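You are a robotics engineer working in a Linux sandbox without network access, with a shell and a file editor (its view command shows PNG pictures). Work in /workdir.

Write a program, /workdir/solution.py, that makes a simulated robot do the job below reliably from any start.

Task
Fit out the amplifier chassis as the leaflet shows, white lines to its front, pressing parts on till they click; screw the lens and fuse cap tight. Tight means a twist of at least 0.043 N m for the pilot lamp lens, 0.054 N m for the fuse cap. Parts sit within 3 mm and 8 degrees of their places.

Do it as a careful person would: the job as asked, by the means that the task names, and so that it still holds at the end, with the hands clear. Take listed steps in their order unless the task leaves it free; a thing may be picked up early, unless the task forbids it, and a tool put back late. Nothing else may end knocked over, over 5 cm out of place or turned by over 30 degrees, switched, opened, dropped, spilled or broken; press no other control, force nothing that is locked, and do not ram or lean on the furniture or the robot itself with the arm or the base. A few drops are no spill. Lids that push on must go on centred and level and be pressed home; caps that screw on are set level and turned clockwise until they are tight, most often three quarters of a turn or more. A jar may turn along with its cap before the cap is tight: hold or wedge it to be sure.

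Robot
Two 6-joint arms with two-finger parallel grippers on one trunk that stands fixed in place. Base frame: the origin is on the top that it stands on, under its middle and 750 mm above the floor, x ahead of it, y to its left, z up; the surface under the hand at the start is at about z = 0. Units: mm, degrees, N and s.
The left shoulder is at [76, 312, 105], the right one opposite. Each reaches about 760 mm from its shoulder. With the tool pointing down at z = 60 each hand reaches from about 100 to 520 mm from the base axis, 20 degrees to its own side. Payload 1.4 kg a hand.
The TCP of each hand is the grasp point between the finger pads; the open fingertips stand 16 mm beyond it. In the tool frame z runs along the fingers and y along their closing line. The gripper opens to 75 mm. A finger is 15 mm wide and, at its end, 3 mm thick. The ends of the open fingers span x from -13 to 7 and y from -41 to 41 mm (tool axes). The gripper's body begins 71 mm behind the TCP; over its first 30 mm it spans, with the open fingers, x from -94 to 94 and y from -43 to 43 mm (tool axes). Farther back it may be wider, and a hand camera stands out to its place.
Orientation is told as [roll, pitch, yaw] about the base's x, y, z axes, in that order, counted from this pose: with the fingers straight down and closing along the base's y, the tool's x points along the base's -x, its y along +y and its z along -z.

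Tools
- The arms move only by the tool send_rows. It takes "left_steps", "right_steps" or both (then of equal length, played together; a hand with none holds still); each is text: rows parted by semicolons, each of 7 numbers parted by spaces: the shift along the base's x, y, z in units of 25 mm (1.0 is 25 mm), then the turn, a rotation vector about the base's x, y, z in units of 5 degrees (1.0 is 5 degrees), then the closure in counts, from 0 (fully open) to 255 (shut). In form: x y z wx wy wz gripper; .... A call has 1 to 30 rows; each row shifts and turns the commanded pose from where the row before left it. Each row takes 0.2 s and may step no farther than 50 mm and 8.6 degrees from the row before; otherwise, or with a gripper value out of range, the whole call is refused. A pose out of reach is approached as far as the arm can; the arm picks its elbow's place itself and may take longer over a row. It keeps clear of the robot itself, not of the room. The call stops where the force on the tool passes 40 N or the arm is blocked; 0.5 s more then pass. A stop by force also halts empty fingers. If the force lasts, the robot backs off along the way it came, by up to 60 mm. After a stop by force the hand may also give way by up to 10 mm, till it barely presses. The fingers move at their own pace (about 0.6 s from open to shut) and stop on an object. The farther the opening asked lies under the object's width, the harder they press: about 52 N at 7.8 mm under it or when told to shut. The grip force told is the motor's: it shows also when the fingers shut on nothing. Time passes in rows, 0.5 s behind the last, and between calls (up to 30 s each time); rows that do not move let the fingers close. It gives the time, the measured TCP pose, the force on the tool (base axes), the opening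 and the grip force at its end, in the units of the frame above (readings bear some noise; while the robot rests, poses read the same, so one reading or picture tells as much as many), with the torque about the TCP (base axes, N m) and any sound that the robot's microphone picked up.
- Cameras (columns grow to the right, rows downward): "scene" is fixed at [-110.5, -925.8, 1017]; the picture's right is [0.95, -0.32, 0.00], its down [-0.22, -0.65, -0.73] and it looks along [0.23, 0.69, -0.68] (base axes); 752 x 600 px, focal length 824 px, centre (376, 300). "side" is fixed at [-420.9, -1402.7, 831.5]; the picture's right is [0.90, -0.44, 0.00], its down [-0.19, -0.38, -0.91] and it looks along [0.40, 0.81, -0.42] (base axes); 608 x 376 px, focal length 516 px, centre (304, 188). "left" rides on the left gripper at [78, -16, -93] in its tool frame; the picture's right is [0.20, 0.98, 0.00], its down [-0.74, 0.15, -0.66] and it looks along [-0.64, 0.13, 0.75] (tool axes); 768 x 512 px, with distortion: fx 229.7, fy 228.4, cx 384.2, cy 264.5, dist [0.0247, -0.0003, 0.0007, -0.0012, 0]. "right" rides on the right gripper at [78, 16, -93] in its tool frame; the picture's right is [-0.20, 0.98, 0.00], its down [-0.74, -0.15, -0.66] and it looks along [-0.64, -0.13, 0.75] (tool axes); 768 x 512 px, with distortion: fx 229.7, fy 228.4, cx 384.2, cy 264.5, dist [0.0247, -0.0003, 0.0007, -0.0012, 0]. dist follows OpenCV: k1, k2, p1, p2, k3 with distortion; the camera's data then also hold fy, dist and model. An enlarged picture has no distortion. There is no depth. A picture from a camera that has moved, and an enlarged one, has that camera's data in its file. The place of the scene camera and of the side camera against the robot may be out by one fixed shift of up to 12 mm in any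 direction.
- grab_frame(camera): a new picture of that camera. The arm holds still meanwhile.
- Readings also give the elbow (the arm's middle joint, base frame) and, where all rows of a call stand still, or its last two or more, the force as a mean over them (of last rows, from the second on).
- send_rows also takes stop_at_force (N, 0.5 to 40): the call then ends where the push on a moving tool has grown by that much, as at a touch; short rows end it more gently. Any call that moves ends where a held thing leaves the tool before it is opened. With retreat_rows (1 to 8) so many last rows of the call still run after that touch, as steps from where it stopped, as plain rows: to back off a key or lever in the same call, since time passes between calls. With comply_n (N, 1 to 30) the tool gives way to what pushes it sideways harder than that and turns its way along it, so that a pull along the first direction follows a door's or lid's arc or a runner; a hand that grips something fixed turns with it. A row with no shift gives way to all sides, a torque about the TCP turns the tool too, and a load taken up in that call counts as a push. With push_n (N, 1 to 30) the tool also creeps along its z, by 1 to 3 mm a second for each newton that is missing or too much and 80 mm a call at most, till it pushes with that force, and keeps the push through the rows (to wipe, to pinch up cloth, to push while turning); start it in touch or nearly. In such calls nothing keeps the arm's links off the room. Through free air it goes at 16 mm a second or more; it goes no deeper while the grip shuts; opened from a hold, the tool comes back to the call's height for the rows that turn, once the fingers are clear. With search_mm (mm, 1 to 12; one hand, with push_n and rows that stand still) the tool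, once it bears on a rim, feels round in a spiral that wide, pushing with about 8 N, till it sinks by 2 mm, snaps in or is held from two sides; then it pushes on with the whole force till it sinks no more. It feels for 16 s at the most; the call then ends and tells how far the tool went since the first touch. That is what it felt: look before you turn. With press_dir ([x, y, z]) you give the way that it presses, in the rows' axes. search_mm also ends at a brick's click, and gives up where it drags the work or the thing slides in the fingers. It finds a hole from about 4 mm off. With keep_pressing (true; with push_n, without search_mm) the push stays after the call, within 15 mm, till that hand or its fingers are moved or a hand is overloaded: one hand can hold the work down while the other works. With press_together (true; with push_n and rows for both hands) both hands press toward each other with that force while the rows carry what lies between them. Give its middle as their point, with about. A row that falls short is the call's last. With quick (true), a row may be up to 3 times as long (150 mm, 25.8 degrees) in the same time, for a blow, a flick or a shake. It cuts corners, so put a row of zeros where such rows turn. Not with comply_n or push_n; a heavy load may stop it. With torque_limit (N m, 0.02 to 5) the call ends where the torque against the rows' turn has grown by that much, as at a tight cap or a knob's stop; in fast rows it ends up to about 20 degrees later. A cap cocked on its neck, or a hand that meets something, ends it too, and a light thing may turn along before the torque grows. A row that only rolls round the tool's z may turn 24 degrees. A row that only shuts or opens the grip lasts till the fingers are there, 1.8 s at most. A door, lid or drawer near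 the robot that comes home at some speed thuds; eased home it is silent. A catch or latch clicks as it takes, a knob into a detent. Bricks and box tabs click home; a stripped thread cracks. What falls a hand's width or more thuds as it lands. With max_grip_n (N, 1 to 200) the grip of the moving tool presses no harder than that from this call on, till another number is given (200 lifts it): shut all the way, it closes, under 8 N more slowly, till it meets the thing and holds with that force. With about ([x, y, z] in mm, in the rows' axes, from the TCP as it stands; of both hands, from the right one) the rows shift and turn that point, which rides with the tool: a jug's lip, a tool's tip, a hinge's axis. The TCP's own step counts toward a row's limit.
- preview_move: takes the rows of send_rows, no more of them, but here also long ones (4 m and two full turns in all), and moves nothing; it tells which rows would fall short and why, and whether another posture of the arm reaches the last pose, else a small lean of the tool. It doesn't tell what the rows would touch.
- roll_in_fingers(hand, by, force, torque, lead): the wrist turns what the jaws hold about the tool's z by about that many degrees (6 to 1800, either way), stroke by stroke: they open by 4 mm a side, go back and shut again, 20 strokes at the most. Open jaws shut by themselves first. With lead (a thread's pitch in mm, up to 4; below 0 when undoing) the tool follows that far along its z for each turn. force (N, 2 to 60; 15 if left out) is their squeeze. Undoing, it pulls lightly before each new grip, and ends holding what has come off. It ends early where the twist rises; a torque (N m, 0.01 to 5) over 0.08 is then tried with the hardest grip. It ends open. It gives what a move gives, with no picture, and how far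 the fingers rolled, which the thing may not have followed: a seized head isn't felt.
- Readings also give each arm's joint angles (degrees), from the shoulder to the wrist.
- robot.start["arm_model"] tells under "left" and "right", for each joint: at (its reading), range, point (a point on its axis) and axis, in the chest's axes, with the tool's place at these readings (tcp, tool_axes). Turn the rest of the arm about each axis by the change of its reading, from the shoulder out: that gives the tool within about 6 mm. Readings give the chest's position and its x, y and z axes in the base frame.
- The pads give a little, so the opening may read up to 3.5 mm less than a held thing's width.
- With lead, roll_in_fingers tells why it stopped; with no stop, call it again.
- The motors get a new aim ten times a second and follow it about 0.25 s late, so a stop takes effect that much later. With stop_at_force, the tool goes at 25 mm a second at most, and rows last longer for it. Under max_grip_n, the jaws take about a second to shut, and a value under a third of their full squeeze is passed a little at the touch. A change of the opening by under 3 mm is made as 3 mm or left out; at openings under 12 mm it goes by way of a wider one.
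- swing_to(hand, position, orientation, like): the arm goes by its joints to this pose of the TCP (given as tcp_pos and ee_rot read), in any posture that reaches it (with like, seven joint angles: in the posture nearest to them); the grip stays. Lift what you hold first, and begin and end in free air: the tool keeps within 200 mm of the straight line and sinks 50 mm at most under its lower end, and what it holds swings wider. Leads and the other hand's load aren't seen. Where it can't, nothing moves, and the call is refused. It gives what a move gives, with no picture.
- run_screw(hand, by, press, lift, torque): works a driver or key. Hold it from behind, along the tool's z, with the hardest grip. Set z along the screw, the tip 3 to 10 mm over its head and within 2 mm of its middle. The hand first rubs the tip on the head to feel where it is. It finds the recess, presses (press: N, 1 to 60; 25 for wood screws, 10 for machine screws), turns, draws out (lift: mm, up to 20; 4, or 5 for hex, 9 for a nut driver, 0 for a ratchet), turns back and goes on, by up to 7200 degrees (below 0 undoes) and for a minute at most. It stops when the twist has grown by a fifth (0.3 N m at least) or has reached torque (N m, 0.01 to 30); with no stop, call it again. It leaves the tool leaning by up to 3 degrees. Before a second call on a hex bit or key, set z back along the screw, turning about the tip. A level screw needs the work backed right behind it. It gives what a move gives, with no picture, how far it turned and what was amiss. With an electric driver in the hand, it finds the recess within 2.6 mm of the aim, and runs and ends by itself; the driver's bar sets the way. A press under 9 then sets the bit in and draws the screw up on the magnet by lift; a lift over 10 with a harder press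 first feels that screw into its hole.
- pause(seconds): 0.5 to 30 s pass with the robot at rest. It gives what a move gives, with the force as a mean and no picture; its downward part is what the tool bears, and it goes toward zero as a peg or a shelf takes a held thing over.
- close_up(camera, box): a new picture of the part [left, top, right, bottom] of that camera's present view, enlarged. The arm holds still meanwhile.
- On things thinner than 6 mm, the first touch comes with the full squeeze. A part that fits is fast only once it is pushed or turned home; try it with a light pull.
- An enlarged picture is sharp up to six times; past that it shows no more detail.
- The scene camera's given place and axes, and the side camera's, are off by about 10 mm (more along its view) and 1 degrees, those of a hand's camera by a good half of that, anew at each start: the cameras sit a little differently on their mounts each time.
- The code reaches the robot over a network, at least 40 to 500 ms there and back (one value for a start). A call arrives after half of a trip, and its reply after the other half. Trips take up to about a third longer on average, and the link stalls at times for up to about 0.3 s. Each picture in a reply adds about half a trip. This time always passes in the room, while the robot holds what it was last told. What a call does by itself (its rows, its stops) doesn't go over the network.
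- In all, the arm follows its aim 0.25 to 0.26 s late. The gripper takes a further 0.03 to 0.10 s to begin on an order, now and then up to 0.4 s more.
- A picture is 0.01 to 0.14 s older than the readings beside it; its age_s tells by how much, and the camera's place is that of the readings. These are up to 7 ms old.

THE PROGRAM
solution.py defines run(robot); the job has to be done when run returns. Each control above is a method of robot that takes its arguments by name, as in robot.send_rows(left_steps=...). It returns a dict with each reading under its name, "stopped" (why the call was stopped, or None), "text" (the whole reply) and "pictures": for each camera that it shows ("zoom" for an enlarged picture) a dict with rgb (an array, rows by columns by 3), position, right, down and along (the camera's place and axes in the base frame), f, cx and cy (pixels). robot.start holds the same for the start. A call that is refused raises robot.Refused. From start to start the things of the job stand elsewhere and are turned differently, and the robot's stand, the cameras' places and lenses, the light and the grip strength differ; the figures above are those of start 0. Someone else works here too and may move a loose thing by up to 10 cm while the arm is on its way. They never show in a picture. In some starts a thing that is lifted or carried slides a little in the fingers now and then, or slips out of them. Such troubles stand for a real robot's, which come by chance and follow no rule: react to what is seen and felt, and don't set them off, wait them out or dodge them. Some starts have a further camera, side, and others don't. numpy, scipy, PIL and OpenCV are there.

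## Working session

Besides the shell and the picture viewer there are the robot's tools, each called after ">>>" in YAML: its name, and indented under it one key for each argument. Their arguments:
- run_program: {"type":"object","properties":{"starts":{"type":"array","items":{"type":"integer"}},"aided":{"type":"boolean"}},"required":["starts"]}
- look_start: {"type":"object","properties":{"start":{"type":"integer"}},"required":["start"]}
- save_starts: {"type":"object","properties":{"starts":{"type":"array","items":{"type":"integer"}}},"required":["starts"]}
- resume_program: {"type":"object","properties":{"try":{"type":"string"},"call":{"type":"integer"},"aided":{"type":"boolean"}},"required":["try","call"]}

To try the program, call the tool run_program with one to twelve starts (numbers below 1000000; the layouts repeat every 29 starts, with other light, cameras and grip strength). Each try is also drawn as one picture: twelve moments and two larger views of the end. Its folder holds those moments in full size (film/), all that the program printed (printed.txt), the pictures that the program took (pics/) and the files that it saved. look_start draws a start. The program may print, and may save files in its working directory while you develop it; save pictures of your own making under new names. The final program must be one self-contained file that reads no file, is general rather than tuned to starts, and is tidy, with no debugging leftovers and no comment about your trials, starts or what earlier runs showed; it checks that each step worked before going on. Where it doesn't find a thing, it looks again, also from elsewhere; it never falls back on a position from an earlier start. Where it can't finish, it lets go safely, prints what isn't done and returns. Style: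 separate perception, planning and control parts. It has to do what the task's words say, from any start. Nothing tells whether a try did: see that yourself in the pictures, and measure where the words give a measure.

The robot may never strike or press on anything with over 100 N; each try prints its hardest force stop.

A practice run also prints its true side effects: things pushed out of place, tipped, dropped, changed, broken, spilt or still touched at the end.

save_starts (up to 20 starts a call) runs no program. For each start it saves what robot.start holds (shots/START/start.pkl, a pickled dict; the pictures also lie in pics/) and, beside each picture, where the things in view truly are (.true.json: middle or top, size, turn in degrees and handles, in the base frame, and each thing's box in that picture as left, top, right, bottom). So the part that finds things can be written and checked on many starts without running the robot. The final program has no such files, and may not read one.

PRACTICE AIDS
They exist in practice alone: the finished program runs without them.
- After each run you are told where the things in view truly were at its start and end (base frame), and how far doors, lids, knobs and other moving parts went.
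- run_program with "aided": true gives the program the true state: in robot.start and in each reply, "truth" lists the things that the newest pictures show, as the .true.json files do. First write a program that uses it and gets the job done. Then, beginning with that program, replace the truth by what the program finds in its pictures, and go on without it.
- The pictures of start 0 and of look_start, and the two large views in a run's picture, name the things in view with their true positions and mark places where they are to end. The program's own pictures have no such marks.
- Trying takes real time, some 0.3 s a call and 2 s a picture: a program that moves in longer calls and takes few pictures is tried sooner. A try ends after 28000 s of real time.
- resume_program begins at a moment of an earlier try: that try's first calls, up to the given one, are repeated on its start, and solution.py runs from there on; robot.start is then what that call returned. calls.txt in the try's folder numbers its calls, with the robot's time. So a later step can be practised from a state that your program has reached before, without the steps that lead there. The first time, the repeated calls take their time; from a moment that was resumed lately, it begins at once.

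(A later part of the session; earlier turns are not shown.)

```bash
cd /workdir && cat src/h_arm.py src/i_cell.py; cat exp/base2.py; cat b.sh l.sh; cat dev/lib.py
```

```text
# ======================================================================================
# Control: one arm
# ======================================================================================


class Setback(Exception):
    """A step did not go as it should."""


class Arm:
    BENCH_GUESS = vec(260.0, 120.0, 0.0)

    def __init__(self, robot, name):
        self.robot, self.name = robot, name
        self.kinematics = Kinematics(robot.start["arm_model"][name], robot.start["chest position"])
        self.model = ArmModel(self.kinematics, self.BENCH_GUESS)
        self.closure, self.play, self.q, self.load = 0, 0.0, None, None
        self.take(robot.start)

    def take(self, reply):
        self.reply = reply
        self.read = pose_from_reading(reply[f"{self.name}_tcp_pos"], reply[f"{self.name}_ee_rot"])
        q = self.kinematics.inverse(self.read)
        self._note_swing(self.kinematics.from_reading(reply[f"{self.name}_joint angles"]) if q is None else q)
        self.gap = reply[f"{self.name}_finger_gap"]
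        self.force = vec(*reply.get(f"{self.name}_mean force", reply[f"{self.name}_force"]))
        return reply

    def _note_swing(self, q):
        if self.q is not None:
            self.play = float(np.clip(self.play + (q[0] - self.q[0]) / 0.15, -1, 1))
        self.q = q

    @property
    def tool(self):
        return self.model.tool(self.q, self.play)

    def solids(self):
        """The arm as an obstacle for the other one."""
        (shoulder, elbow, wrist, root), T = self.model.chain(self.q)
        return [post(shoulder + 45 * EZ, 65), rod(shoulder, elbow, 45), rod(elbow, wrist, 45), rod(wrist, root, 45),
                Solid(T @ pose(p=(5, 0, -120)), (105, 62, 60)), Solid(T @ pose(p=(-35, 0, -22)), (45, 50, 38))]

    def _row(self, A, B):
        step = np.concatenate([(B[:3, 3] - A[:3, 3]) / 25.0, rotvec(B[:3, :3] @ A[:3, :3].T) / 5.0])
        return " ".join(f"{v:.4f}" for v in step) + f" {self.closure}"

    def send(self, poses, **options):
        """Sends the steps between these poses, given as the motors read them; gives the last reply."""
        rows = [self._row(A, B) for A, B in zip(poses[:-1], poses[1:])]
        for first in range(0, len(rows), 30):
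            self.take(self.robot.send_rows(**{f"{self.name}_steps": "; ".join(rows[first:first + 30])}, **options))
            if self.reply["stopped"]:
                break
        return self.reply

    def stand(self, rows=1, **options):
        return self.send([self.read] * (rows + 1), **options)

    def follow(self, path, stride=42.0):
        """Goes through a path of postures, slowing down at its corners."""
        poses = [self.kinematics.forward(path[0])]
        for a, b in zip(path[:-1], path[1:]):
            fine = [self.kinematics.forward(q) for q in np.linspace(a, b, 9)]
            gaps = np.array([pose_gap(A, B) for A, B in zip(fine[:-1], fine[1:])]).max(0) * 8
            count = math.ceil(max(gaps[0] / stride, gaps[1] / 8.2, 0.01))
            pace = np.concatenate([[0.35], np.ones(count - 1), [0.45, 0.2]])
            poses += [self.kinematics.forward(a + (b - a) * share) for share in np.cumsum(pace) / pace.sum()]
            self._note_swing(b)
        if self.send(poses)["stopped"]:
            raise Setback(f"the {self.name} arm was stopped: {self.reply['stopped']}")

    def steps_to(self, T, stride, start=None):
        """The read poses along a straight line to a true pose."""
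        goal = self.model.joints(T, self.play)
        if goal is None:
            raise Setback(f"a pose is out of the {self.name} arm's reach")
        A, B = self.read if start is None else start, self.kinematics.forward(goal)
        distance, angle = pose_gap(A, B)
        count = math.ceil(max(distance / stride, angle / min(8.0, stride), 0.01))
        return [blend(A, B, i / count) for i in range(count + 1)]

    def glide(self, T, stride=12.0, **options):
        """Goes straight to a true pose; gives why it was stopped, if it was."""
        return self.send(self.steps_to(T, stride), **options)["stopped"]

    def settle(self, T, within=0.6, tries=4):
        """Corrects what the soft joints leave over; only for use in free air."""
        for _ in range(tries):
            distance, angle = pose_gap(self.tool, T)
            if distance < within and angle < within:
                break
            if self.glide(T, 6.0):
                raise Setback(f"the {self.name} hand met something")

    def set_gap(self, gap, **options):
        self.closure = int(np.clip(round(255 * (1 - gap / OPEN)), 0, 255))
        return self.stand(**options)

    def picture(self, box=None):
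        """A picture from the hand's camera, or an enlarged part of it, with the lens's true pose."""
        if box is None:
            reply = self.robot.grab_frame(camera=self.name)
        else:
            reply = self.robot.close_up(camera=self.name, box=[int(round(b)) for b in box])
        view = View(reply["pictures"]["zoom" if box is not None else self.name])
        view.shot = Shot(self.q, self.play, inv(self.read) @ view.T)
        view.past_fingers = view.shot.lens[:3, :3].T @ vec(1.0, 0.0, 0.62)
        view.T = self.model.camera(view.shot)
        return view


# ======================================================================================
# Control: both arms on the bench
# ======================================================================================

TIP_WINDOW = (256, 165, 512, 336)


class Cell:
    """The two arms with what is known of the bench: moves them safely and takes pictures."""

    def __init__(self, robot):
        self.robot = robot
        self.left, self.right = Arm(robot, "left"), Arm(robot, "right")
        self.edges = bench_edges()
        self.parts = []

    def other(self, arm):
        return self.right if arm is self.left else self.left

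    def things(self, without=()):
        solids = floors() + fixtures() + furniture()
        return solids + [s for part in self.parts if part not in without for s in part.solids()]

    def clearance(self, arm, gap=None, without=(), load=None):
        room = Room(self.things(without) + self.other(arm).solids())
        return Clearance(arm.model, room, arm.gap if gap is None else gap, arm.load if load is None else load)

    def travel(self, arm, goal, without=(), stride=42.0):
        """Takes the arm to a posture by a clear path."""
        clearance = self.clearance(arm, without=without)
        path = plan_path(clearance, arm.q, goal) or plan_path(clearance, arm.q, goal, 8.0)
        if path is None:
            raise Setback(f"the {arm.name} arm finds no clear path")
        arm.follow(path, stride)

    def rest_posture(self, arm, swing=0.0):
        """Folded up high over the arm's own foot."""
        return vec(swing, -28.0, 108.0, 80.0, 0.0, 0.0)

    def rest(self, arm):
        self.travel(arm, self.rest_posture(arm, 12.0 * arm.kinematics.sign_of_side))

    def aim(self, arm, target, distance, lean=vec(0, 0, 0), heading_wanted=None):
        """Brings the camera over a target, leaning toward the arm's foot as far as it has to."""
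        clearance = self.clearance(arm)
        home = unit((arm.model.chain(arm.q)[0][0] - target) * (1, 1, 0))
        for farther in (1.0, 1.12, 1.3):
            for inward in (0.0, 0.15, 0.3, -0.15, 0.5, 0.75, -0.3, 1.0, 1.4):
                eye = target + farther * distance * unit(EZ + lean + inward * home)
                posture = viewpoint(clearance, arm.q, eye, target, heading_wanted=heading_wanted)
                if posture is not None:
                    return self.travel(arm, posture)
        raise Setback(f"the {arm.name} camera cannot be brought to look there")

    def overview(self, arm):
        """A whole picture, placed by the bench's edges where it shows enough of them."""
        view = arm.picture()
        view.placed = locate_camera(arm.model, view.shot, view, self.edges, Room(self.things()))
        return view

    def enlarged(self, arm, whole, target, zoom):
        """An enlarged picture round a target, placed like the whole one that was just taken."""
        half = vec(whole.width, whole.height) / (2 * zoom)
        middle = np.clip(whole.project(target), half, (whole.width, whole.height) - half)
        view = arm.picture([*(middle - half), *(middle + half)])
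        view.T = whole.T @ inv(whole.shot.lens) @ view.shot.lens
        return view

    def unfold(self):
        """Draws both hands in and up from where they start, before anything is known of the bench."""
        for arm in (self.left, self.right):
            folded = self.rest_posture(arm, arm.q[0])
            folded[5] = arm.q[5]
            arm.follow([arm.q, folded])

    def find_bench(self, arm):
        side = arm.kinematics.sign_of_side
        for swing, shoulder, roll in ((-8, -20, 0), (-28, -15, -25), (-50, -3, -50), (10, -18, 10), (-35, -12, 20), (-58, 3, -30)):
            if side > 0 or swing < -40:
                arm.follow([arm.q, vec(side * swing, shoulder, 82 - shoulder, 83, 0, side * roll)])
                if self.overview(arm).placed:
                    return
        raise Setback("the chassis was not found")

import resource, pickle, time, builtins, traceback, os
np.set_printoptions(precision=1,suppress=True,linewidth=190)
cv2.setNumThreads(1)
_out=open('log.txt','w')
def print(*a,**k): builtins.print(*a,file=_out,flush=True,**k)
KEPT=[]
def keep(view,tag='',**more):
    d={k:v for k,v in view.__dict__.items() if k not in('rgb','smooth') and not k.startswith('_')}
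    d.update(more,tag=tag,shot=dict(view.shot.__dict__),jpg=cv2.imencode('.jpg',view.rgb[...,::-1].astype(np.uint8),[cv2.IMWRITE_JPEG_QUALITY,96])[1]); KEPT.append(d)
    return view
def dump(**more):
    pickle.dump(dict(more,views=KEPT),open('data.pkl','wb'))
def usage(): r=resource.getrusage(0); return f'cpu {r.ru_utime+r.ru_stime:.0f} mem {r.ru_maxrss//1024}'
class Spy:
    def __init__(s,robot,calls=0): s.robot=robot; s.calls=calls; s.start=robot.start; s.Refused=robot.Refused; s.truth={}; s.note(robot.start); s.talk=False
    def note(s,r):
        if r.get('truth'): s.last=r['truth']
        for t in r.get('truth',[]): s.truth[(t['name'],tuple(t['centre']))]=t
    def __getattr__(s,n):
        f=getattr(s.robot,n)
        def g(**k):
            s.calls+=1; r=f(**k); s.note(r)
            if s.talk and n not in('grab_frame','close_up'):
                print('   >',s.calls,n,{a:b for a,b in k.items() if 'steps' not in a},' | '.join(l for l in r['text'].split('\n') if not l.startswith(('left_','right_','chest','t:','truth','left joints','right joints'))  )[:500])
            return r
        return g
class _P(pickle.Pickler):
    def persistent_id(s,o):
        if isinstance(o,Spy): return 'robot'
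        if isinstance(o,Kind): return 'kind:'+o.name
        if isinstance(o,type) and globals().get(o.__name__) is o and o.__module__==Spy.__module__: return o.__name__
class _U(pickle.Unpickler):
    def persistent_load(s,n):
        if n.startswith('kind:'): return next(k for k in globals().values() if isinstance(k,Kind) and k.name==n[5:])
        return s.spy if n=='robot' else globals()[n]
def checkpoint(cell,name):
    print('checkpoint',name,cell.robot.calls); _P(open(f'ck_{name}.pkl','wb')).dump((cell.robot.calls,cell))
def restore(robot,path):
    u=_U(open(path,'rb')); u.spy=Spy(robot); u.spy.calls,cell=u.load(); return cell
def state(arm,tag=''):
    T=arm.tool; r=arm.reply
    print(f"{tag:14s} t{r['t']:.0f} p",T[:3,3],'rv',rotvec(T[:3,:3]@TOOL_DOWN.T),'F',arm.force,'M',np.array2string(vec(*r[arm.name+'_moment']),precision=2),'gap',arm.gap,'g',r[arm.name+'_gripper_force'],r['stopped'] or '')
def calibrate(cell,arm):
    plan={'left':[((0,120,59),215,(0,0,0),None),((-20,280,20),245,(0,0,0),70),((0,60,59),215,(0,0.3,0),-100),((-30,180,59),200,(0.2,0,0),-80),((-40,290,15),235,(0,0,0),None),((50,290,15),235,(0,0,0),None)],
          'right':[((-20,-170,59),215,(0,0,0),None),((-30,-150,59),215,(0,-0.2,0),130),((-30,-190,40),215,(0,0,0),-20),((-80,-220,10),245,(0,0,0),None),((-60,-310,15),235,(0,0,0),None),((50,-370,15),235,(0,0,0),None)]}[arm.name]
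    cell.find_bench(arm); tips=[]
    for p,d,lean,h in plan:
        try: cell.aim(arm,vec(*p),d,vec(*lean),h)
        except Setback as e: print(e); continue
        v=cell.overview(arm); tips.append(arm.picture(TIP_WINDOW))
    print('tips',locate_fingertips(arm.model,tips,arm.gap),arm.model.x)
#!/bin/sh
cat src/*.py exp/base2.py exp/prim.py exp/$1.py > solution.py; python -c "import ast;ast.parse(open('solution.py').read())"
#!/bin/sh
cat $(ls -d runs/*/ | tail -1)log.txt | cut -c1-${1:-260}
import pickle,sys,glob,json,os,time
for _f in sorted(glob.glob('/workdir/src/*.py')): exec(compile(open(_f).read(),_f,'exec'))
sys.path.insert(0,'/workdir/dev')
from mont import mont
np.set_printoptions(precision=2,suppress=True,linewidth=170)
def loadlog(d):
    L=pickle.load(open(d+'/log.pkl','rb'))
    return L
def getview(d,i,L=None):
    L=L or loadlog(d); p=dict(L[i]); p['rgb']=cv2.imread(f'{d}/p{i:03d}.jpg')[...,::-1]; v=View(p); v.meta=L[i]; return v
def picview(d,name):
    p=json.load(open(f'{d}/pics/{name}.json')); p['rgb']=cv2.imread(f'{d}/pics/{name}.png')[...,::-1]; return View(p)
def rectify(v,z,x0,x1,y0,y1,s=2,grid=50):
    X,Y=np.meshgrid(np.arange(x1,x0,-1/s),np.arange(y1,y0,-1/s),indexing='ij')
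    px=v.project(np.stack([X,Y,np.full_like(X,z)],-1)); im=v.sample(px,v.rgb); im[~v.inside(px,0)]=0
    im=np.ascontiguousarray(im[...,::-1]).astype(np.uint8)
    if grid:
        for x in range(-1000,1000,grid):
            if x0<x<x1: r=int((x1-x)*s); im[r,::4]=(0,255,255); cv2.putText(im,str(x),(0,r-2),0,0.35,(0,255,255))
            if y0<x<y1: c=int((y1-x)*s); im[::4,c]=(0,255,255); cv2.putText(im,str(x),(c+1,im.shape[0]-3),0,0.35,(0,255,255))
    return im
def bgr(v): return np.ascontiguousarray(v.rgb[...,::-1]).astype(np.uint8)
def dots(im,px,c=(0,255,0),s=1):
    for p in np.asarray(px).reshape(-1,2):
        if np.all(np.abs(p)<5000): cv2.circle(im,(int((p[0]*s-0.5)*8),int((p[1]*s-0.5)*8)),6,c,-1,cv2.LINE_AA,3)
def thaw(d):
    v=View.__new__(View); v.__dict__.update({k:x for k,x in d.items() if k!='jpg'})
    v.rgb=cv2.imdecode(d['jpg'],1)[...,::-1].copy()
    s=Shot.__new__(Shot); s.__dict__.update(d['shot']); v.shot=s; return v
def data(d):
    return pickle.load(open(d+'/data.pkl','rb'))
def views(d,tag=None,arm=None):
    return [thaw(v) for v in data(d)['views'] if (tag is None or v['tag']==tag) and (arm is None or v.get('arm')==arm)]
SURVEY={int(os.path.dirname(f).split('start')[1]):os.path.dirname(f) for f in sorted(glob.glob('/workdir/runs/01[0-2]_start*/data.pkl'))}
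CY={0:100,1:200,2:100,3:200,4:200,5:200,6:200,7:50,8:100,9:200,10:100,11:150,12:200,13:200,14:150,15:50,16:100,17:100,18:150,19:200,20:200,21:200,22:200,23:150,24:100,25:100,26:100,27:50,28:150}
def truth(s):
    out={}
    T=list(data(SURVEY[s])['truth']) if s in SURVEY else []
    for f in glob.glob(f'/workdir/shots/{s}/pics/*.true.json'): T+=json.load(open(f))['things']
    for t in T:
        if 'centre' in t: out[(t['name'],tuple(t['centre']))]=dict(t,p=vec(*t['centre'])-(259.3,CY[s],0))
    return list(out.values())
def gain(im,g=None):
    g=g or 200/np.percentile(im,95); return np.clip(im*g,0,255).astype(np.uint8)
def draw_solids(im,v,solids,c=(0,255,0),s=1):
    import itertools
    for so in solids:
        h=so.half
        if so.round:
            a=np.linspace(0,2*np.pi,24); L=[np.stack([h[0]*np.cos(a),h[0]*np.sin(a),0*a+z],1) for z in(-h[2],h[2])]
        else:
            C=[vec(*k)*h for k in itertools.product((-1,1),repeat=3)]; L=[np.linspace(a,b,30) for a in C for b in C if (a!=b).sum()==1 and (a<=b).all()]
        for l in L:
            P=apply(so.T,l); P[:,2]=np.maximum(P[:,2],0); ok=((P-v.eye)@v.T[:3,2]>0.35*np.linalg.norm(P-v.eye,axis=1)); px=v.project(P)[ok]*s-0.5
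            if len(px)>1: cv2.polylines(im,[np.clip(px*8,-1e5,1e5).astype(np.int32)],False,c,1,cv2.LINE_AA,3)
    return im
cv2.setNumThreads(1)
KINDS=[POWER,RECTIFIER,CAPACITOR,PREAMP,SHIELD,FUSE,LENS,CAP,BLACK_KNOB,RED_KNOB]
NAMES={POWER:'power',RECTIFIER:'rect',CAPACITOR:'filter',PREAMP:'preamp',SHIELD:'tube sh',FUSE:'mains',LENS:'pilot',CAP:'fuse cap',BLACK_KNOB:'ampl',RED_KNOB:'ampl'}
def survey_scans(s,arm,idx):
    D=data(SURVEY[s]); x=D['x'][arm]; sd=1 if arm=='left' else -1; out=[]
    fy=300*sd-CY[s]; room=Room(floors()+fixtures()+furniture()+[block((-240,-158,fy-105,fy+105),15),post(vec(-199,fy,130),45)])
    V=[v for v in D['views'] if v['tag']=='zoom' and v['arm']==arm]
    for i in idx:
        if i>=len(V): continue
        v=thaw(V[i]); tool=v.T@inv(nudged(pose(p=CAMERA_AT),x[19:25])@pose(p=-CAMERA_AT)@v.shot.lens); b=hand_balls(75,sd)
        v.hand=np.column_stack([apply(tool,b[:,:3]),b[:,3]]); out.append(Scan(v,room,norm(v.eye-v.target)))
    return out
def draw_part(im,v,part,c=(0,255,0),s=1,off=(0,0)):
    pr=probes_of(part.kind); tw=unit(v.eye-part.middle); row=int(round(angle_between(tw,part.axis)/5))
    P=apply(pose(frame_on_axis(part.axis,tw+1e-3*EX) if abs(tw@part.axis)<0.99 else np.column_stack([cross(unit(cross(part.axis,tw)),part.axis),unit(cross(part.axis,tw)),part.axis]),part.T[:3,3]),pr.edges[pr.edge_weights[row]>0.2,:3])
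    if ((P-v.eye)@v.T[:3,2]).min()>20: dots(im,v.project(P)-off,c,s)
def crop(v,part,size=200,draw=True):
    m=v.project(part.middle); r=(part.kind.length/2+12)*v.f[0]/max(20,(part.middle-v.eye)@v.T[:3,2]); s=size/2/r
    im=cv2.warpAffine(bgr(v),np.array([[s,0,size/2-s*m[0]+0.5*s-0.5],[0,s,size/2-s*m[1]+0.5*s-0.5]]),(size,size),flags=cv2.INTER_CUBIC); im=gain(im,min(4,210/(np.percentile(im,98)+1)))
    if draw: draw_part(im,v,part,s=s,off=m-r)
    return im
```

```bash
cd /workdir && cat exp/prim.py; echo ------; cat exp/e14.py; echo -----; cat dev/t22.py; echo ----; cat dev/tab.py; python dev/tab.py | head -150
```

```text
def tr(cell,name,near):
    ts=[t for t in cell.robot.last if t['name'].startswith(name)]
    if not ts: return 'unseen'
    t=min(ts,key=lambda t:norm(vec(*t['centre'])-(259.3,cell.cy,0)-near)); return f"true {vec(*t['centre'])-(259.3,cell.cy,0)} yaw {t['yaw']} tilt {t['tilt']}"
NAMES={POWER:'power',RECTIFIER:'rect',CAPACITOR:'filter',PREAMP:'preamp',SHIELD:'tube sh',FUSE:'mains',LENS:'pilot',CAP:'fuse cap',BLACK_KNOB:'ampl',RED_KNOB:'ampl'}
def snap(cell,arm,part,tag,zoom=2.5):
    if arm.load is not None: part.T=arm.tool@arm.G
    w=vec(768,512)/2/zoom; lens=arm.model.camera(Shot(arm.q,arm.play,arm.model.shots[0].lens)); c=apply(inv(lens),part.middle)
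    m=np.clip(c[:2]/c[2]*229+(384,264),w,(768,512)-w)
    v=keep(arm.picture([*(m-w),*(m+w)]),tag,part=part.T.copy(),kind=part.kind.name,tool=arm.tool)
    print('  snap',tag,'believed',part.middle,'line',round(heading(part.T[:3,0])),'tilt',round(angle_between(part.axis,EZ),1),tr(cell,NAMES[part.kind],part.middle)); return v
def hover(cell,arm,T,up,without=(),way=EZ):
    q=arm.model.joints(shifted(T,up*way))
    cell.travel(arm,q,without); arm.settle(shifted(T,up*way))
def grab(cell,arm,part,T,force=200,up=40,spare=14):
    arm.set_gap(2*part.kind.radius+spare)
    hover(cell,arm,T,up,way=-T[:3,2]); snap(cell,arm,part,'before')
    arm.glide(T,10); arm.settle(T); state(arm,'at grasp')
    arm.set_gap(0,max_grip_n=force); state(arm,'shut')
    arm.G=inv(arm.tool)@part.T; b=part.balls(); arm.load=np.column_stack([apply(inv(arm.tool),b[:,:3]),b[:,3]]); cell.parts.remove(part)
def letgo(cell,arm,part,up=30,spare=14):
    part.T=arm.tool@arm.G; arm.set_gap(2*part.kind.radius+spare,max_grip_n=200); state(arm,'opened'); arm.load=None; cell.parts.append(part)
    arm.glide(shifted(arm.tool,-up*arm.tool[:3,2]),10); snap(cell,arm,part,'after')
def upright(kind,foot,line=180): return Part(kind,pose(rot(EZ*line),foot))
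def lying(kind,c,h): return Part(kind,pose(frame_on_axis(level(h),EZ),vec(*c)-level(h)*kind.length/2))
def best_top(cell,arm,part,depth,goal,up=30,keyed=True):
    best=None
    for yaw in range(0,360,10):
        T=pose(rot(EZ*yaw)@TOOL_DOWN,part.at(part.kind.length-depth))
        for spin in ([0] if keyed else range(0,360,20)):
            G=goal@pose(rot(EZ*spin))@inv(part.T)@T
            m=min(arm.kinematics.margin(arm.model.joints(X)) for X in (T,shifted(T,up*EZ),G,shifted(G,20*EZ)))
            if best is None or m>best[0]:
                c=cell.clearance(arm,2*part.kind.radius+14,[part])
                if min(c.of_hand(T),c.of_hand(G))>2: best=(m,T,G)
    print('best margin',best[0]); return best[1:]
def side_pose(arm,part,h,tilt=0,flip=False,deep=7.5):
    a=part.axis*(1 if flip else -1)   # tool x
    z=unit(-EZ-a*(a@-EZ)); R=np.column_stack([a,cross(z,a),z]); R=rot(cross(part.axis,EZ)*-tilt)@R
    return pose(R,part.at(h)-R@vec(-3,0,deep))
def best_side(cell,arm,part,h,deep=7.5,flips=(False,True)):
    c=cell.clearance(arm,2*part.kind.radius+14,[part]); best=None
    for flip in flips:
        for tilt in range(-25,26,5):
            T=side_pose(arm,part,h,tilt,flip,deep); T[2,3]+=max(0,1-Clearance(arm.model,Room(fixtures()[:2]),30).of_hand(T))
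            cl=min(Clearance(arm.model,Room(cell.things([part])[2:]),2*part.kind.radius+14).of_hand(T),8); m=min(arm.kinematics.margin(arm.model.joints(T)),8)
            s=min(cl,m)-abs(tilt)/50
            if best is None or s>best[0]: best=(s,flip,tilt,T)
    print('side',best[:3]); return best[3]
def carry(cell,arm,part,goal,depth,keyed=True,force=200,lift=25,over=16):
    T,G=best_top(cell,arm,part,depth,goal,depth+22,keyed)
    grab(cell,arm,part,T,force,up=depth+22); arm.glide(shifted(T,lift*EZ),8)
    hover(cell,arm,G,over); return G
def foot(arm): return (arm.tool@arm.G)[:3,3]
def spiral(arm,r0,r1,turns,per=10,down=0,phase=0,**k):
    n=int(turns*per); P=[arm.read]+[shifted(arm.read,(r0+(r1-r0)*i/n)*level(phase+360*i/per)-down*EZ) for i in range(n-1)]+[shifted(arm.read,-down*EZ)]
    return arm.send(P,**k)
def true_of(cell,part):
    ts=[t for t in cell.robot.last if t['name'].startswith(NAMES[part.kind])]
    t=min(ts,key=lambda t:norm(vec(*t['centre'])-(259.3,cell.cy,0)-part.middle)); return vec(*t['centre'])-(259.3,cell.cy,0),t['yaw']-90,t['tilt']
def truefix(cell,arm,part,n=4):
    d=[];h=[]; T0=arm.tool
    for i in range(n):
        if i: arm.glide(shifted(T0,3*level(i*120)+0.3*i*EZ),3)
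        part.T=arm.tool@arm.G; arm.picture((300,150,480,270)); p,y,_=true_of(cell,part); d.append(p-part.middle); h.append(wrap(y-heading(part.T[:3,0])))
    d=np.mean(d,0); h=np.mean(h); print('  truefix',d,round(h,1))
    arm.G=inv(arm.tool)@shifted(turned(arm.tool@arm.G,EZ*h,part.middle),d)
def put(arm,goal,up,keyed=True):
    P=arm.tool@arm.G
    R=goal[:3,:3] if keyed else rot(EZ*heading(P[:3,0]))
    return pose(R,goal[:3,3]+up*EZ)@inv(arm.G)
def unload(arm):
    arm.glide(shifted(arm.tool,0.5*EZ),2); state(arm,'unloaded')
def show(cell,arm,part,tag):
    state(arm,tag); print('      foot',foot(arm),'roll',round(arm.q[5])); snap(cell,arm,part,tag,5)
START=int(os.getcwd().split('start')[-1]) if 'start' in os.getcwd() else 0
CYS={0:100,1:200,2:100,3:200,4:200,5:200,6:200,7:50,8:100,9:200,10:100,11:150,12:200,13:200,14:150,15:50,16:100,17:100,18:150,19:200,20:200,21:200,22:200,23:150,24:100,25:100,26:100,27:50,28:150}
def parts_from_truth(cell):
    kinds={v:k for k,v in NAMES.items() if k is not RED_KNOB}; out=[]
    for t in reversed(list(cell.robot.truth.values())):
        k=next((k for n,k in kinds.items() if t['name'].startswith(n)),None); c=vec(*t['centre'])-(259.3,cell.cy,0)
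        if k is None or any(norm(p.middle-c)<9 for p in out): continue
        out.append(upright(k,c-EZ*k.length/2,t['yaw']-90) if t['tilt']<15 else lying(k,c,t['yaw'])); out[-1].up=t['tilt']<15
    cell.parts=out
def pick(cell,kind,near): return min((p for p in cell.parts if p.kind is kind and p.up),key=lambda p:norm(p.middle[:2]-near))
def trace(arm,poses,**k):
    return arm.send([arm.kinematics.forward(arm.model.joints(T,arm.play)) for T in poses],**k)
def yaw_range(cell,arm,at,gap=34,without=()):
    c=cell.clearance(arm,gap,without,np.zeros((0,4))); ok={}
    for yaw in range(0,360,5):
        T=pose(rot(EZ*yaw)@TOOL_DOWN,at); q=arm.model.joints(T)
        if arm.kinematics.margin(q)>3 and c.of_hand(T)>2: ok[yaw]=q[5]
    best=[]
    for y in ok:
        run=[y]
        while (run[-1]-5)%360 in ok and abs(ok[(run[-1]-5)%360]-ok[run[-1]%360])<20 and len(run)<72: run.append(run[-1]-5)
        best=max(best,run,key=len)
    return best[0],best[-1]
def begin(robot,sides=('left','right')):
    cell=Cell(Spy(robot)); cell.cy=CYS[START%29]; cell.unfold()
    for n in sides:
        arm=getattr(cell,n); calibrate(cell,arm); cell.rest(arm)
    parts_from_truth(cell); return cell
------
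def screw(cell,R,part,seat,depth,sink):
    hi,lo=yaw_range(cell,R,seat+EZ*(part.kind.length-depth-sink),without=[part]); print('range',hi,lo)
    goal=pose(p=seat); G=carry(cell,R,part,goal,depth,False,force=15,over=14)
    T=pose(rot(EZ*hi)@TOOL_DOWN,G[:3,3]+14*EZ); cell.travel(R,R.model.joints(T)); R.settle(T)
    cell.overview(R); truefix(cell,R,part); R.settle(put(R,goal,4,False)); show(cell,R,part,'over')
    R.glide(put(R,goal,-2,False),2); R.stand(5,push_n=2); show(cell,R,part,'push2')
    spiral(R,1,3.5,3,10,push_n=2); show(cell,R,part,'spiral'); checkpoint(cell,'on')
    for stroke in range(9):
        T=R.tool; c=foot(R); n=(hi-lo)//40
        for i in range(n):
            r=trace(R,[shifted(turned(T,-EZ*(40*i+8*k),c),-EZ*(40*i+8*k)/240) for k in range(6)],torque_limit=0.1)
            print(f'  s{stroke} {40*i+40}','Mz',r['right_moment'][2],'F',R.force,'gap',R.gap,'g',r['right_gripper_force'],'z',round(R.tool[2,3],1),r['stopped'] or '',[l for l in r['text'].split('\n') if 'heard' in l])
        show(cell,R,part,f'stroke{stroke}'); B=R.tool; c=foot(R)
        R.set_gap(2*part.kind.radius+9,max_grip_n=200); state(R,'open')
        home=pose(rot(EZ*hi)@TOOL_DOWN,(*seat[:2],B[2,3]))
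        R.follow([R.q,R.model.joints(shifted(B,16*EZ))]); R.follow([R.q,R.model.joints(shifted(home,16*EZ))]); R.glide(home,5); R.settle(home); R.set_gap(0,max_grip_n=15); state(R,'regrip')
        R.G[:2,3]=0; checkpoint(cell,f's{stroke}')
    letgo(cell,R,part)
def transfer(cell,part,depth,spot,line=None):
    L,R=cell.left,cell.right; goal=pose(rot(EZ*(line or 0)),spot)
    G=carry(cell,R,part,goal,depth,line is not None,force=20,over=8); R.glide(shifted(G,-1.5*EZ),3); letgo(cell,R,part); cell.rest(R)
    p,y,t=true_of(cell,part); part.T=upright(part.kind,p-EZ*part.kind.length/2,y).T
def run(robot):
    try:
        mode=START//29; cell=begin(robot,('right',) if mode==0 else ('left','right')); L,R=cell.left,cell.right; checkpoint(cell,'cal')
        if mode==0: screw(cell,R,pick(cell,LENS,0),PILOT_STUD,-4,2)
        if mode==1:
            fuse=pick(cell,FUSE,0); goal=pose(p=FUSE_HOLDER); G=carry(cell,L,fuse,goal,-4,False,over=6,lift=20)
            cell.overview(L); truefix(cell,L,fuse); L.settle(put(L,goal,3,False)); L.glide(put(L,goal,-1,False),2)
            spiral(L,1,5,6,10,push_n=1); show(cell,L,fuse,'spiral'); letgo(cell,L,fuse); cell.rest(L); cell.parts.remove(fuse)
            screw(cell,R,pick(cell,CAP,0),FUSE_HOLDER,0,5)
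        if mode==2:
            p=pick(cell,PREAMP,0); goal=pose(rot(EZ*180),NOVAL_SOCKETS[2]); G=carry(cell,L,p,goal,14,True,over=8,lift=20)
            cell.overview(L); truefix(cell,L,p); L.settle(put(L,goal,3)); L.glide(put(L,goal,-1),2); show(cell,L,p,'down'); checkpoint(cell,'pre_down')
            cell.robot.talk=True; L.stand(5,push_n=2); show(cell,L,p,'push2'); spiral(L,1,3.5,3,10,push_n=2); show(cell,L,p,'spiral')
            L.stand(8,push_n=25); show(cell,L,p,'push25'); cell.robot.talk=False; letgo(cell,L,p); cell.rest(L); checkpoint(cell,'pre')
            s=pick(cell,SHIELD,(80,-335)); transfer(cell,s,14,vec(-150,-100,0)); cell.parts.remove(p)
            goal=pose(p=NOVAL_SOCKETS[2]+EZ*48.5); G=carry(cell,L,s,goal,6,False,force=20,over=8,lift=20)
            cell.overview(L); truefix(cell,L,s); L.settle(put(L,goal,3,False)); checkpoint(cell,'sh_over'); cell.robot.talk=True
            for z in (-5,-15,-30,-45,-52): L.glide(put(L,goal,z,False),3); show(cell,L,s,f'z{z}')
            L.stand(5,push_n=3); show(cell,L,s,'push3'); L.stand(8,push_n=25); show(cell,L,s,'push25'); cell.robot.talk=False; letgo(cell,L,s)
        if mode==3:
            for shaft,wrong in((4,0),(3,14)):
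                k=pick(cell,BLACK_KNOB,(-40,-200)); transfer(cell,k,-3,vec(-150,-100,0),180); k.up=False
                goal=pose(rot(EZ*(180+wrong)),SHAFTS[shaft]); G=carry(cell,L,k,goal,-3,True,over=8,lift=20)
                cell.overview(L); truefix(cell,L,k); L.settle(put(L,goal,3)); L.glide(put(L,goal,-1),2); show(cell,L,k,'down'); checkpoint(cell,f'k{shaft}')
                cell.robot.talk=True; L.stand(5,push_n=2); show(cell,L,k,'push2'); spiral(L,1,3.5,3,10,push_n=2); show(cell,L,k,'spiral')
                L.stand(8,push_n=25); show(cell,L,k,'push25')
                if wrong:
                    T=L.tool; trace(L,[turned(T,-EZ*2*i,foot(L)) for i in range(8)],push_n=8); show(cell,L,k,'turned'); L.stand(8,push_n=25); show(cell,L,k,'push25')
                cell.robot.talk=False; letgo(cell,L,k); cell.rest(L)
    except Exception: print(traceback.format_exc()); builtins.print('EXC')
    dump()
-----
exec(open('/workdir/dev/lib.py').read())
ground=Ground(); res={}
for s in [int(a) for a in sys.argv[1].split(',')] if sys.argv[1]!='-' else sorted(SURVEY):
    T=truth(s)
    for arm,idx,area,kinds in(('left',[4,5,6,7,8,9,10,11],(-125,190,205,550),[POWER,RECTIFIER,CAPACITOR,PREAMP]),('right',[3,4,5,6,7,8],(-135,125,-520,-95),[SHIELD,LENS,CAP,BLACK_KNOB,RED_KNOB])):
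        t0=time.time(); scans=survey_scans(s,arm,idx); t1=time.time()
        found=find_parts({k:k.count for k in kinds},area,scans,ground); res[s,arm]=[(p.kind.name,p.T,p.score,p.line_seen) for p in found]; out=[]
        for p in found:
            t=min((t for t in T if t['name'].startswith(NAMES[p.kind])),key=lambda t:norm(t['p']-p.middle),default=None); d=norm(t['p']-p.middle) if t else 999
            bad=d>3.5 or abs(t['tilt']-p.tilt)>7; l=''
            if p.kind.line: l='[?]' if not p.line_seen else f"[{wrap(heading(p.T[:3,0])-t['yaw']+90):.0f}]" if p.tilt<10 and not bad else f"[L{angle_between(p.T[:3,0],EZ):.0f}]"
            out.append(f"{p.kind.name[:3]}{p.score:.0f}{l}"+(f"!{p.middle.round().tolist()}t{p.tilt:.0f}/d{d:.0f}t{t['tilt'] if t else ''}" if bad else ''))
        print(s,arm[0],f'{time.time()-t0:.0f}s',len(found),' '.join(out),flush=True)
pickle.dump(res,open(f'dev/found{sys.argv[2]}.pkl','wb'))
----
import json,glob,sys
ab={'mains fuse':'F','power tube':'P','rectifier tube':'R','filter capacitor':'C','preamp tube':'p','tube shield':'S','fuse cap':'c','pilot lamp lens':'L','amplifier knob':'k'}
for s in range(29):
    th={}
    for f in glob.glob(f'shots/{s}/pics/*.true.json'):
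        for t in json.load(open(f))['things']:
            if 'centre' in t: th[(t['name'],tuple(t['centre']))]=t
    fy=[t for t in th.values() if t['name']=='mains fuse']
    cy=round((fy[0]['centre'][1]-247)/50)*50 if fy else 0
    out=[]
    for t in sorted(th.values(),key=lambda t:list(ab).index(t['name']) if t['name'] in ab else 99):
        c=t['centre']; n=ab.get(t['name'],t['name'])
        if n in 'kF' and t['tilt']<3: out.append(n); continue
        out.append(f"{n}({c[0]-259:.0f},{c[1]-cy:.0f},{c[2]:.0f}"+(f" t{t['tilt']}" if t['tilt']>1 else '')+(f" y{t['yaw']:.0f}" if t['tilt']>20 else '')+")")
    print(s,cy,' '.join(out))
0 100 F P(157,248,16 t93 y-5) P(158,486,16 t93 y-165) R(16,430,25 t92 y125) C(-43,314,25 t90 y41) p(11,352,42) p(-53,428,19 t90 y-173) p(-43,373,19 t90 y-31) S(-32,-367,21 t90 y-52) S(80,-387,41) S(80,-439,41) c(-93,-370,22) L(-27,-284,17) k k k
1 200 F P(36,309,49 t6) P(72,251,51) R(29,390,53) C(18,528,16 t90 y-87) p(-38,423,19 t90 y156) p(-63,353,19 t90 y-146) p(96,495,10 t90 y80) S(75,-351,21 t90 y-172) S(21,-343,21 t90 y-95) S(-91,-379,21 t90 y-9) c(-48,-268,22) L(80,-284,17) k k k
2 100 F P(72,367,51) P(37,242,49 t6) R(-31,301,24 t92 y-39) C(72,309,46) p(-30,448,19 t90 y-21) p(12,438,19 t90 y-115) p(-51,396,19 t90 y61) S(80,-335,41) S(-28,-380,21 t90 y-165) S(-53,-286,21 t90 y169) c(-66,-234,22) L(80,-284,17) k k k
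3 200 F(-43,246,25 t8) P(129,478,16 t93 y38) P(72,251,51) R(-48,351,25 t92 y125) C(-39,414,25 t90 y141) p(23,401,19 t90 y-131) p(40,445,19 t90 y168) p(-34,296,19 t90 y86) S(-40,-356,21 t90 y-75) S(80,-387,41) S(92,-460,21 t90 y-169) c(-75,-227,22) L(62,-241,17) k k k
4 0 P(17,634,24 t93 y122) P(72,451,51) R(-49,726,16 t92 y-83) C(72,509,46) p(-29,588,19 t90 y-89) p(-50,539,19 t90 y18) p(74,679,10 t90 y114) S(80,-135,41) S(46,-186,21 t90 y151) S(-44,-110,21 t90 y-35) c(89,-235,22) L(53,-29,17) k k k k
5 0 P(24,622,24 t93 y-143) P(37,441,49 t6) R(161,685,15 t92 y-165) C(169,552,16 t90 y178) p(-18,595,19 t90 y-19) p(-56,527,19 t90 y-116) p(-38,646,19 t90 y118) S(80,-135,41) S(68,-195,21 t90 y-6) S(-107,-195,21 t90 y-59) c(-121,93,22) L(66,-29,17) k k k k
6 200 F P(154,453,15 t93 y18) P(72,251,51) R(-7,423,25 t92 y-41) C(-34,337,25 t90 y-17) p(11,352,42) p(11,302,42) p(11,252,42) S(31,-392,21 t90 y89) S(80,-387,41) S(25,-441,21 t90 y-12) c(-123,-186,22) L(53,-225,17) k k k
7 50 F P(-68,344,24 t93 y96) P(72,251,51) R(72,425,56) C(-13,438,25 t90 y-36) p(-51,373,19 t90 y-90) p(-47,284,19 t90 y-145) p(11,252,42) S(80,-335,41) S(80,-387,41) S(-52,-346,21 t90 y17) c(-90,-292,22) L(80,-284,17) k k k
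8 100 F P(-9,391,24 t93 y72) P(72,251,51) R(70,515,16 t92 y114) C(72,309,46) p(-5,433,19 t90 y-63) p(-58,335,19 t90 y-175) p(-28,301,19 t90 y156) S(-31,-377,21 t90 y66) S(80,-387,41) S(80,-439,41) c(-51,-306,22) L(-32,-226,17) k k k
9 0 P(-36,648,25 t93 y-31) P(34,450,49 t6) R(39,670,22 t103 y67) C(13,604,25 t90 y-131) p(-49,587,19 t90 y49) p(122,419,10 t90 y-39) p(-44,491,19 t90 y-18) S(80,-135,41) S(80,-187,41) S(39,-250,21 t90 y-156) c(-104,-28,22) L(80,-84,17) k k k k
10 100 F P(25,513,16 t93 y-121) P(121,380,16 t93 y13) R(-57,355,24 t92 y63) C(-30,299,25 t90 y-32) p(28,407,19 t90 y178) p(-23,412,19 t90 y-70) p(11,252,42) S(-27,-359,21 t90 y-171) S(80,-387,41) S(80,-439,41) L(80,-284,17) k k k k
11 150 F P(72,367,51) P(72,251,51) R(22,435,25 t92 y175) C(72,309,46) p(-26,371,19 t90 y164) p(-28,427,19 t90 y152) p(-49,281,19 t90 y-73) S(80,-335,41) S(80,-387,41) S(-77,-461,22 t108 y-3) c(-42,-237,22) L(70,-229,17) k k k
12 200 F P(72,367,51) P(72,251,51) R(72,425,56) C(72,309,46) p(-33,345,19 t90 y-34) p(-21,299,19 t90 y-171) p(-36,442,19 t90 y-95) S(80,-335,41) S(80,-387,41) S(-40,-468,20 t100 y-8) c(-49,-422,22) k k k k
13 0 P(-52,532,25 t93 y146) P(-28,722,16 t93 y-93) R(14,623,25 t92 y57) C(-43,582,25 t90 y-131) p(-44,487,19 t90 y-79) p(11,502,42) p(27,415,19 t90 y-85) S(80,-135,41) S(80,-187,41) S(80,-239,41) c(-66,-223,22) L(80,-84,17) k k k k
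14 150 F P(72,367,51) P(72,251,51) R(72,425,56) C(-1,405,27 t94 y36) p(-50,407,19 t90 y-41) p(-23,275,19 t90 y-162) p(-58,320,19 t90 y-179) S(80,-335,41) S(-27,-426,21 t90 y-116) S(-78,-324,21 t90 y-112) c(-116,-133,22) L(80,-284,17) k k k
15 50 F P(72,367,51) P(-33,427,25 t93 y-164) R(-29,313,24 t92 y-35) C(-58,376,25 t90 y127) p(37,314,19 t90 y-179) p(23,417,19 t90 y-122) p(11,252,42) S(24,-341,21 t90 y-156) S(72,-414,21 t90 y-99) S(-74,-339,21 t90 y-133) c(-105,-249,22) L(80,-284,17) k k k
16 100 F P(10,508,16 t93 y-111) P(72,251,51) R(-52,354,25 t92 y-88) C(72,309,46) p(11,352,42) p(87,519,10 t90 y-87) p(5,407,19 t90 y83) S(80,-335,41) S(18,-341,21 t90 y-86) S(-44,-331,21 t90 y127) L(80,-284,17) k k k k
17 100 F P(-12,527,15 t93 y-78) P(111,248,15 t93 y13) R(72,425,56) C(72,309,46) p(11,352,42) p(-31,307,19 t90 y-24) p(-10,389,19 t90 y70) S(80,-335,41) S(80,-387,41) S(-98,-237,21 t90 y-93) c(-25,-452,22) L(80,-284,17) k k k
18 150 F P(72,367,51) P(-5,424,25 t93 y3) R(72,425,56) C(72,309,46) p(-52,285,19 t90 y-42) p(-39,366,19 t90 y17) p(50,247,37 t44 y137) S(80,-335,41) S(80,-387,41) S(107,-457,18 t100 y111) c(-71,-281,22) L(4,-238,17) k k k
19 0 P(-50,491,25 t93 y-27) P(72,451,51) R(-55,586,25 t92 y-71) C(64,714,16 t90 y90) p(1,584,19 t90 y87) p(34,614,19 t90 y-157) p(11,452,42) S(80,-135,41) S(-33,-199,21 t90 y-33) S(66,-276,12 t90 y90) c(-112,81,22) L(69,-72,17) k k k k
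20 200 F P(138,482,16 t93 y0) P(72,251,51) R(-55,289,25 t92 y46) C(72,309,46) p(16,436,19 t90 y84) p(11,302,42) p(-23,387,19 t90 y-44) S(80,-335,41) S(-37,-415,21 t90 y52) S(-86,-450,21 t90 y70) c(-46,-262,22) L(50,-261,17) k k k
21 200 F P(72,367,51) P(72,251,51) R(72,425,56) C(72,309,46) p(-33,401,19 t90 y-36) p(11,302,42) p(-38,354,19 t90 y-14) S(-34,-379,21 t90 y127) S(60,-421,21 t90 y84) S(-57,-449,21 t90 y126) c(-92,-307,22) L(80,-284,17) k k k
22 200 F(-43,246,25 t8) P(120,401,15 t93 y8) P(72,251,51) R(-47,324,25 t92 y58) C(72,309,46) p(-6,437,19 t90 y-57) p(-28,388,19 t90 y92) p(-28,273,23 t101 y81) S(-33,-403,21 t90 y149) S(80,-387,41) S(-66,-451,21 t90 y-162) c(-102,-250,22) L(-25,-282,17) k k k
23 150 F P(165,441,15 t93 y-155) P(-40,349,25 t93 y-134) R(32,425,25 t92 y84) C(72,309,46) p(-47,299,19 t90 y-85) p(-30,404,19 t90 y-107) p(67,253,37 t20) S(-35,-395,21 t90 y163) S(80,-387,41) S(86,-458,21 t90 y124) c(-67,-344,22) L(80,-284,17) k k k
24 100 F P(72,367,51) P(72,251,51) R(72,425,56) C(-38,349,25 t90 y-16) p(-53,403,19 t90 y159) p(-52,277,19 t90 y-45) p(3,424,19 t90 y-101) S(70,-327,21 t90 y151) S(80,-387,41) S(-45,-328,21 t90 y-132) c(-103,-306,22) L(80,-284,17) k k k
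25 100 F P(31,409,24 t93 y-163) P(155,480,16 t93 y179) R(-34,432,24 t92 y-30) C(37,294,45 t6) p(-35,347,19 t90 y93) p(-37,305,19 t90 y-26) p(11,252,42) S(80,-335,41) S(72,-406,21 t90 y-27) S(25,-444,21 t90 y81) c(-73,-281,22) L(3,-238,17) k k k
26 100 F P(-20,382,24 t93 y-56) P(72,251,51) R(129,494,15 t92 y45) C(72,309,46) p(17,434,19 t90 y175) p(41,393,19 t90 y2) p(-48,309,19 t90 y56) S(80,-335,41) S(80,-387,41) S(-52,-277,21 t90 y-63) c(-69,-341,22) L(80,-284,17) k k k
27 50 F P(12,398,25 t93 y-93) P(72,251,51) R(142,378,15 t92 y79) C(-59,385,25 t90 y126) p(-48,303,19 t90 y-103) p(11,302,42) p(11,252,42) S(80,-335,41) S(-29,-358,21 t90 y124) S(-68,-435,21 t90 y71) c(-73,-297,22) L(80,-284,17) k k k
28 150 F P(71,424,51) P(72,251,51) R(-41,356,25 t92 y171) C(72,309,46) p(-49,281,19 t90 y-77) p(14,407,19 t90 y141) p(11,252,42) S(80,-335,41) S(80,-387,41) S(31,-496,15 t90 y111) c(-70,-307,22) L(80,-284,17) k k k
```

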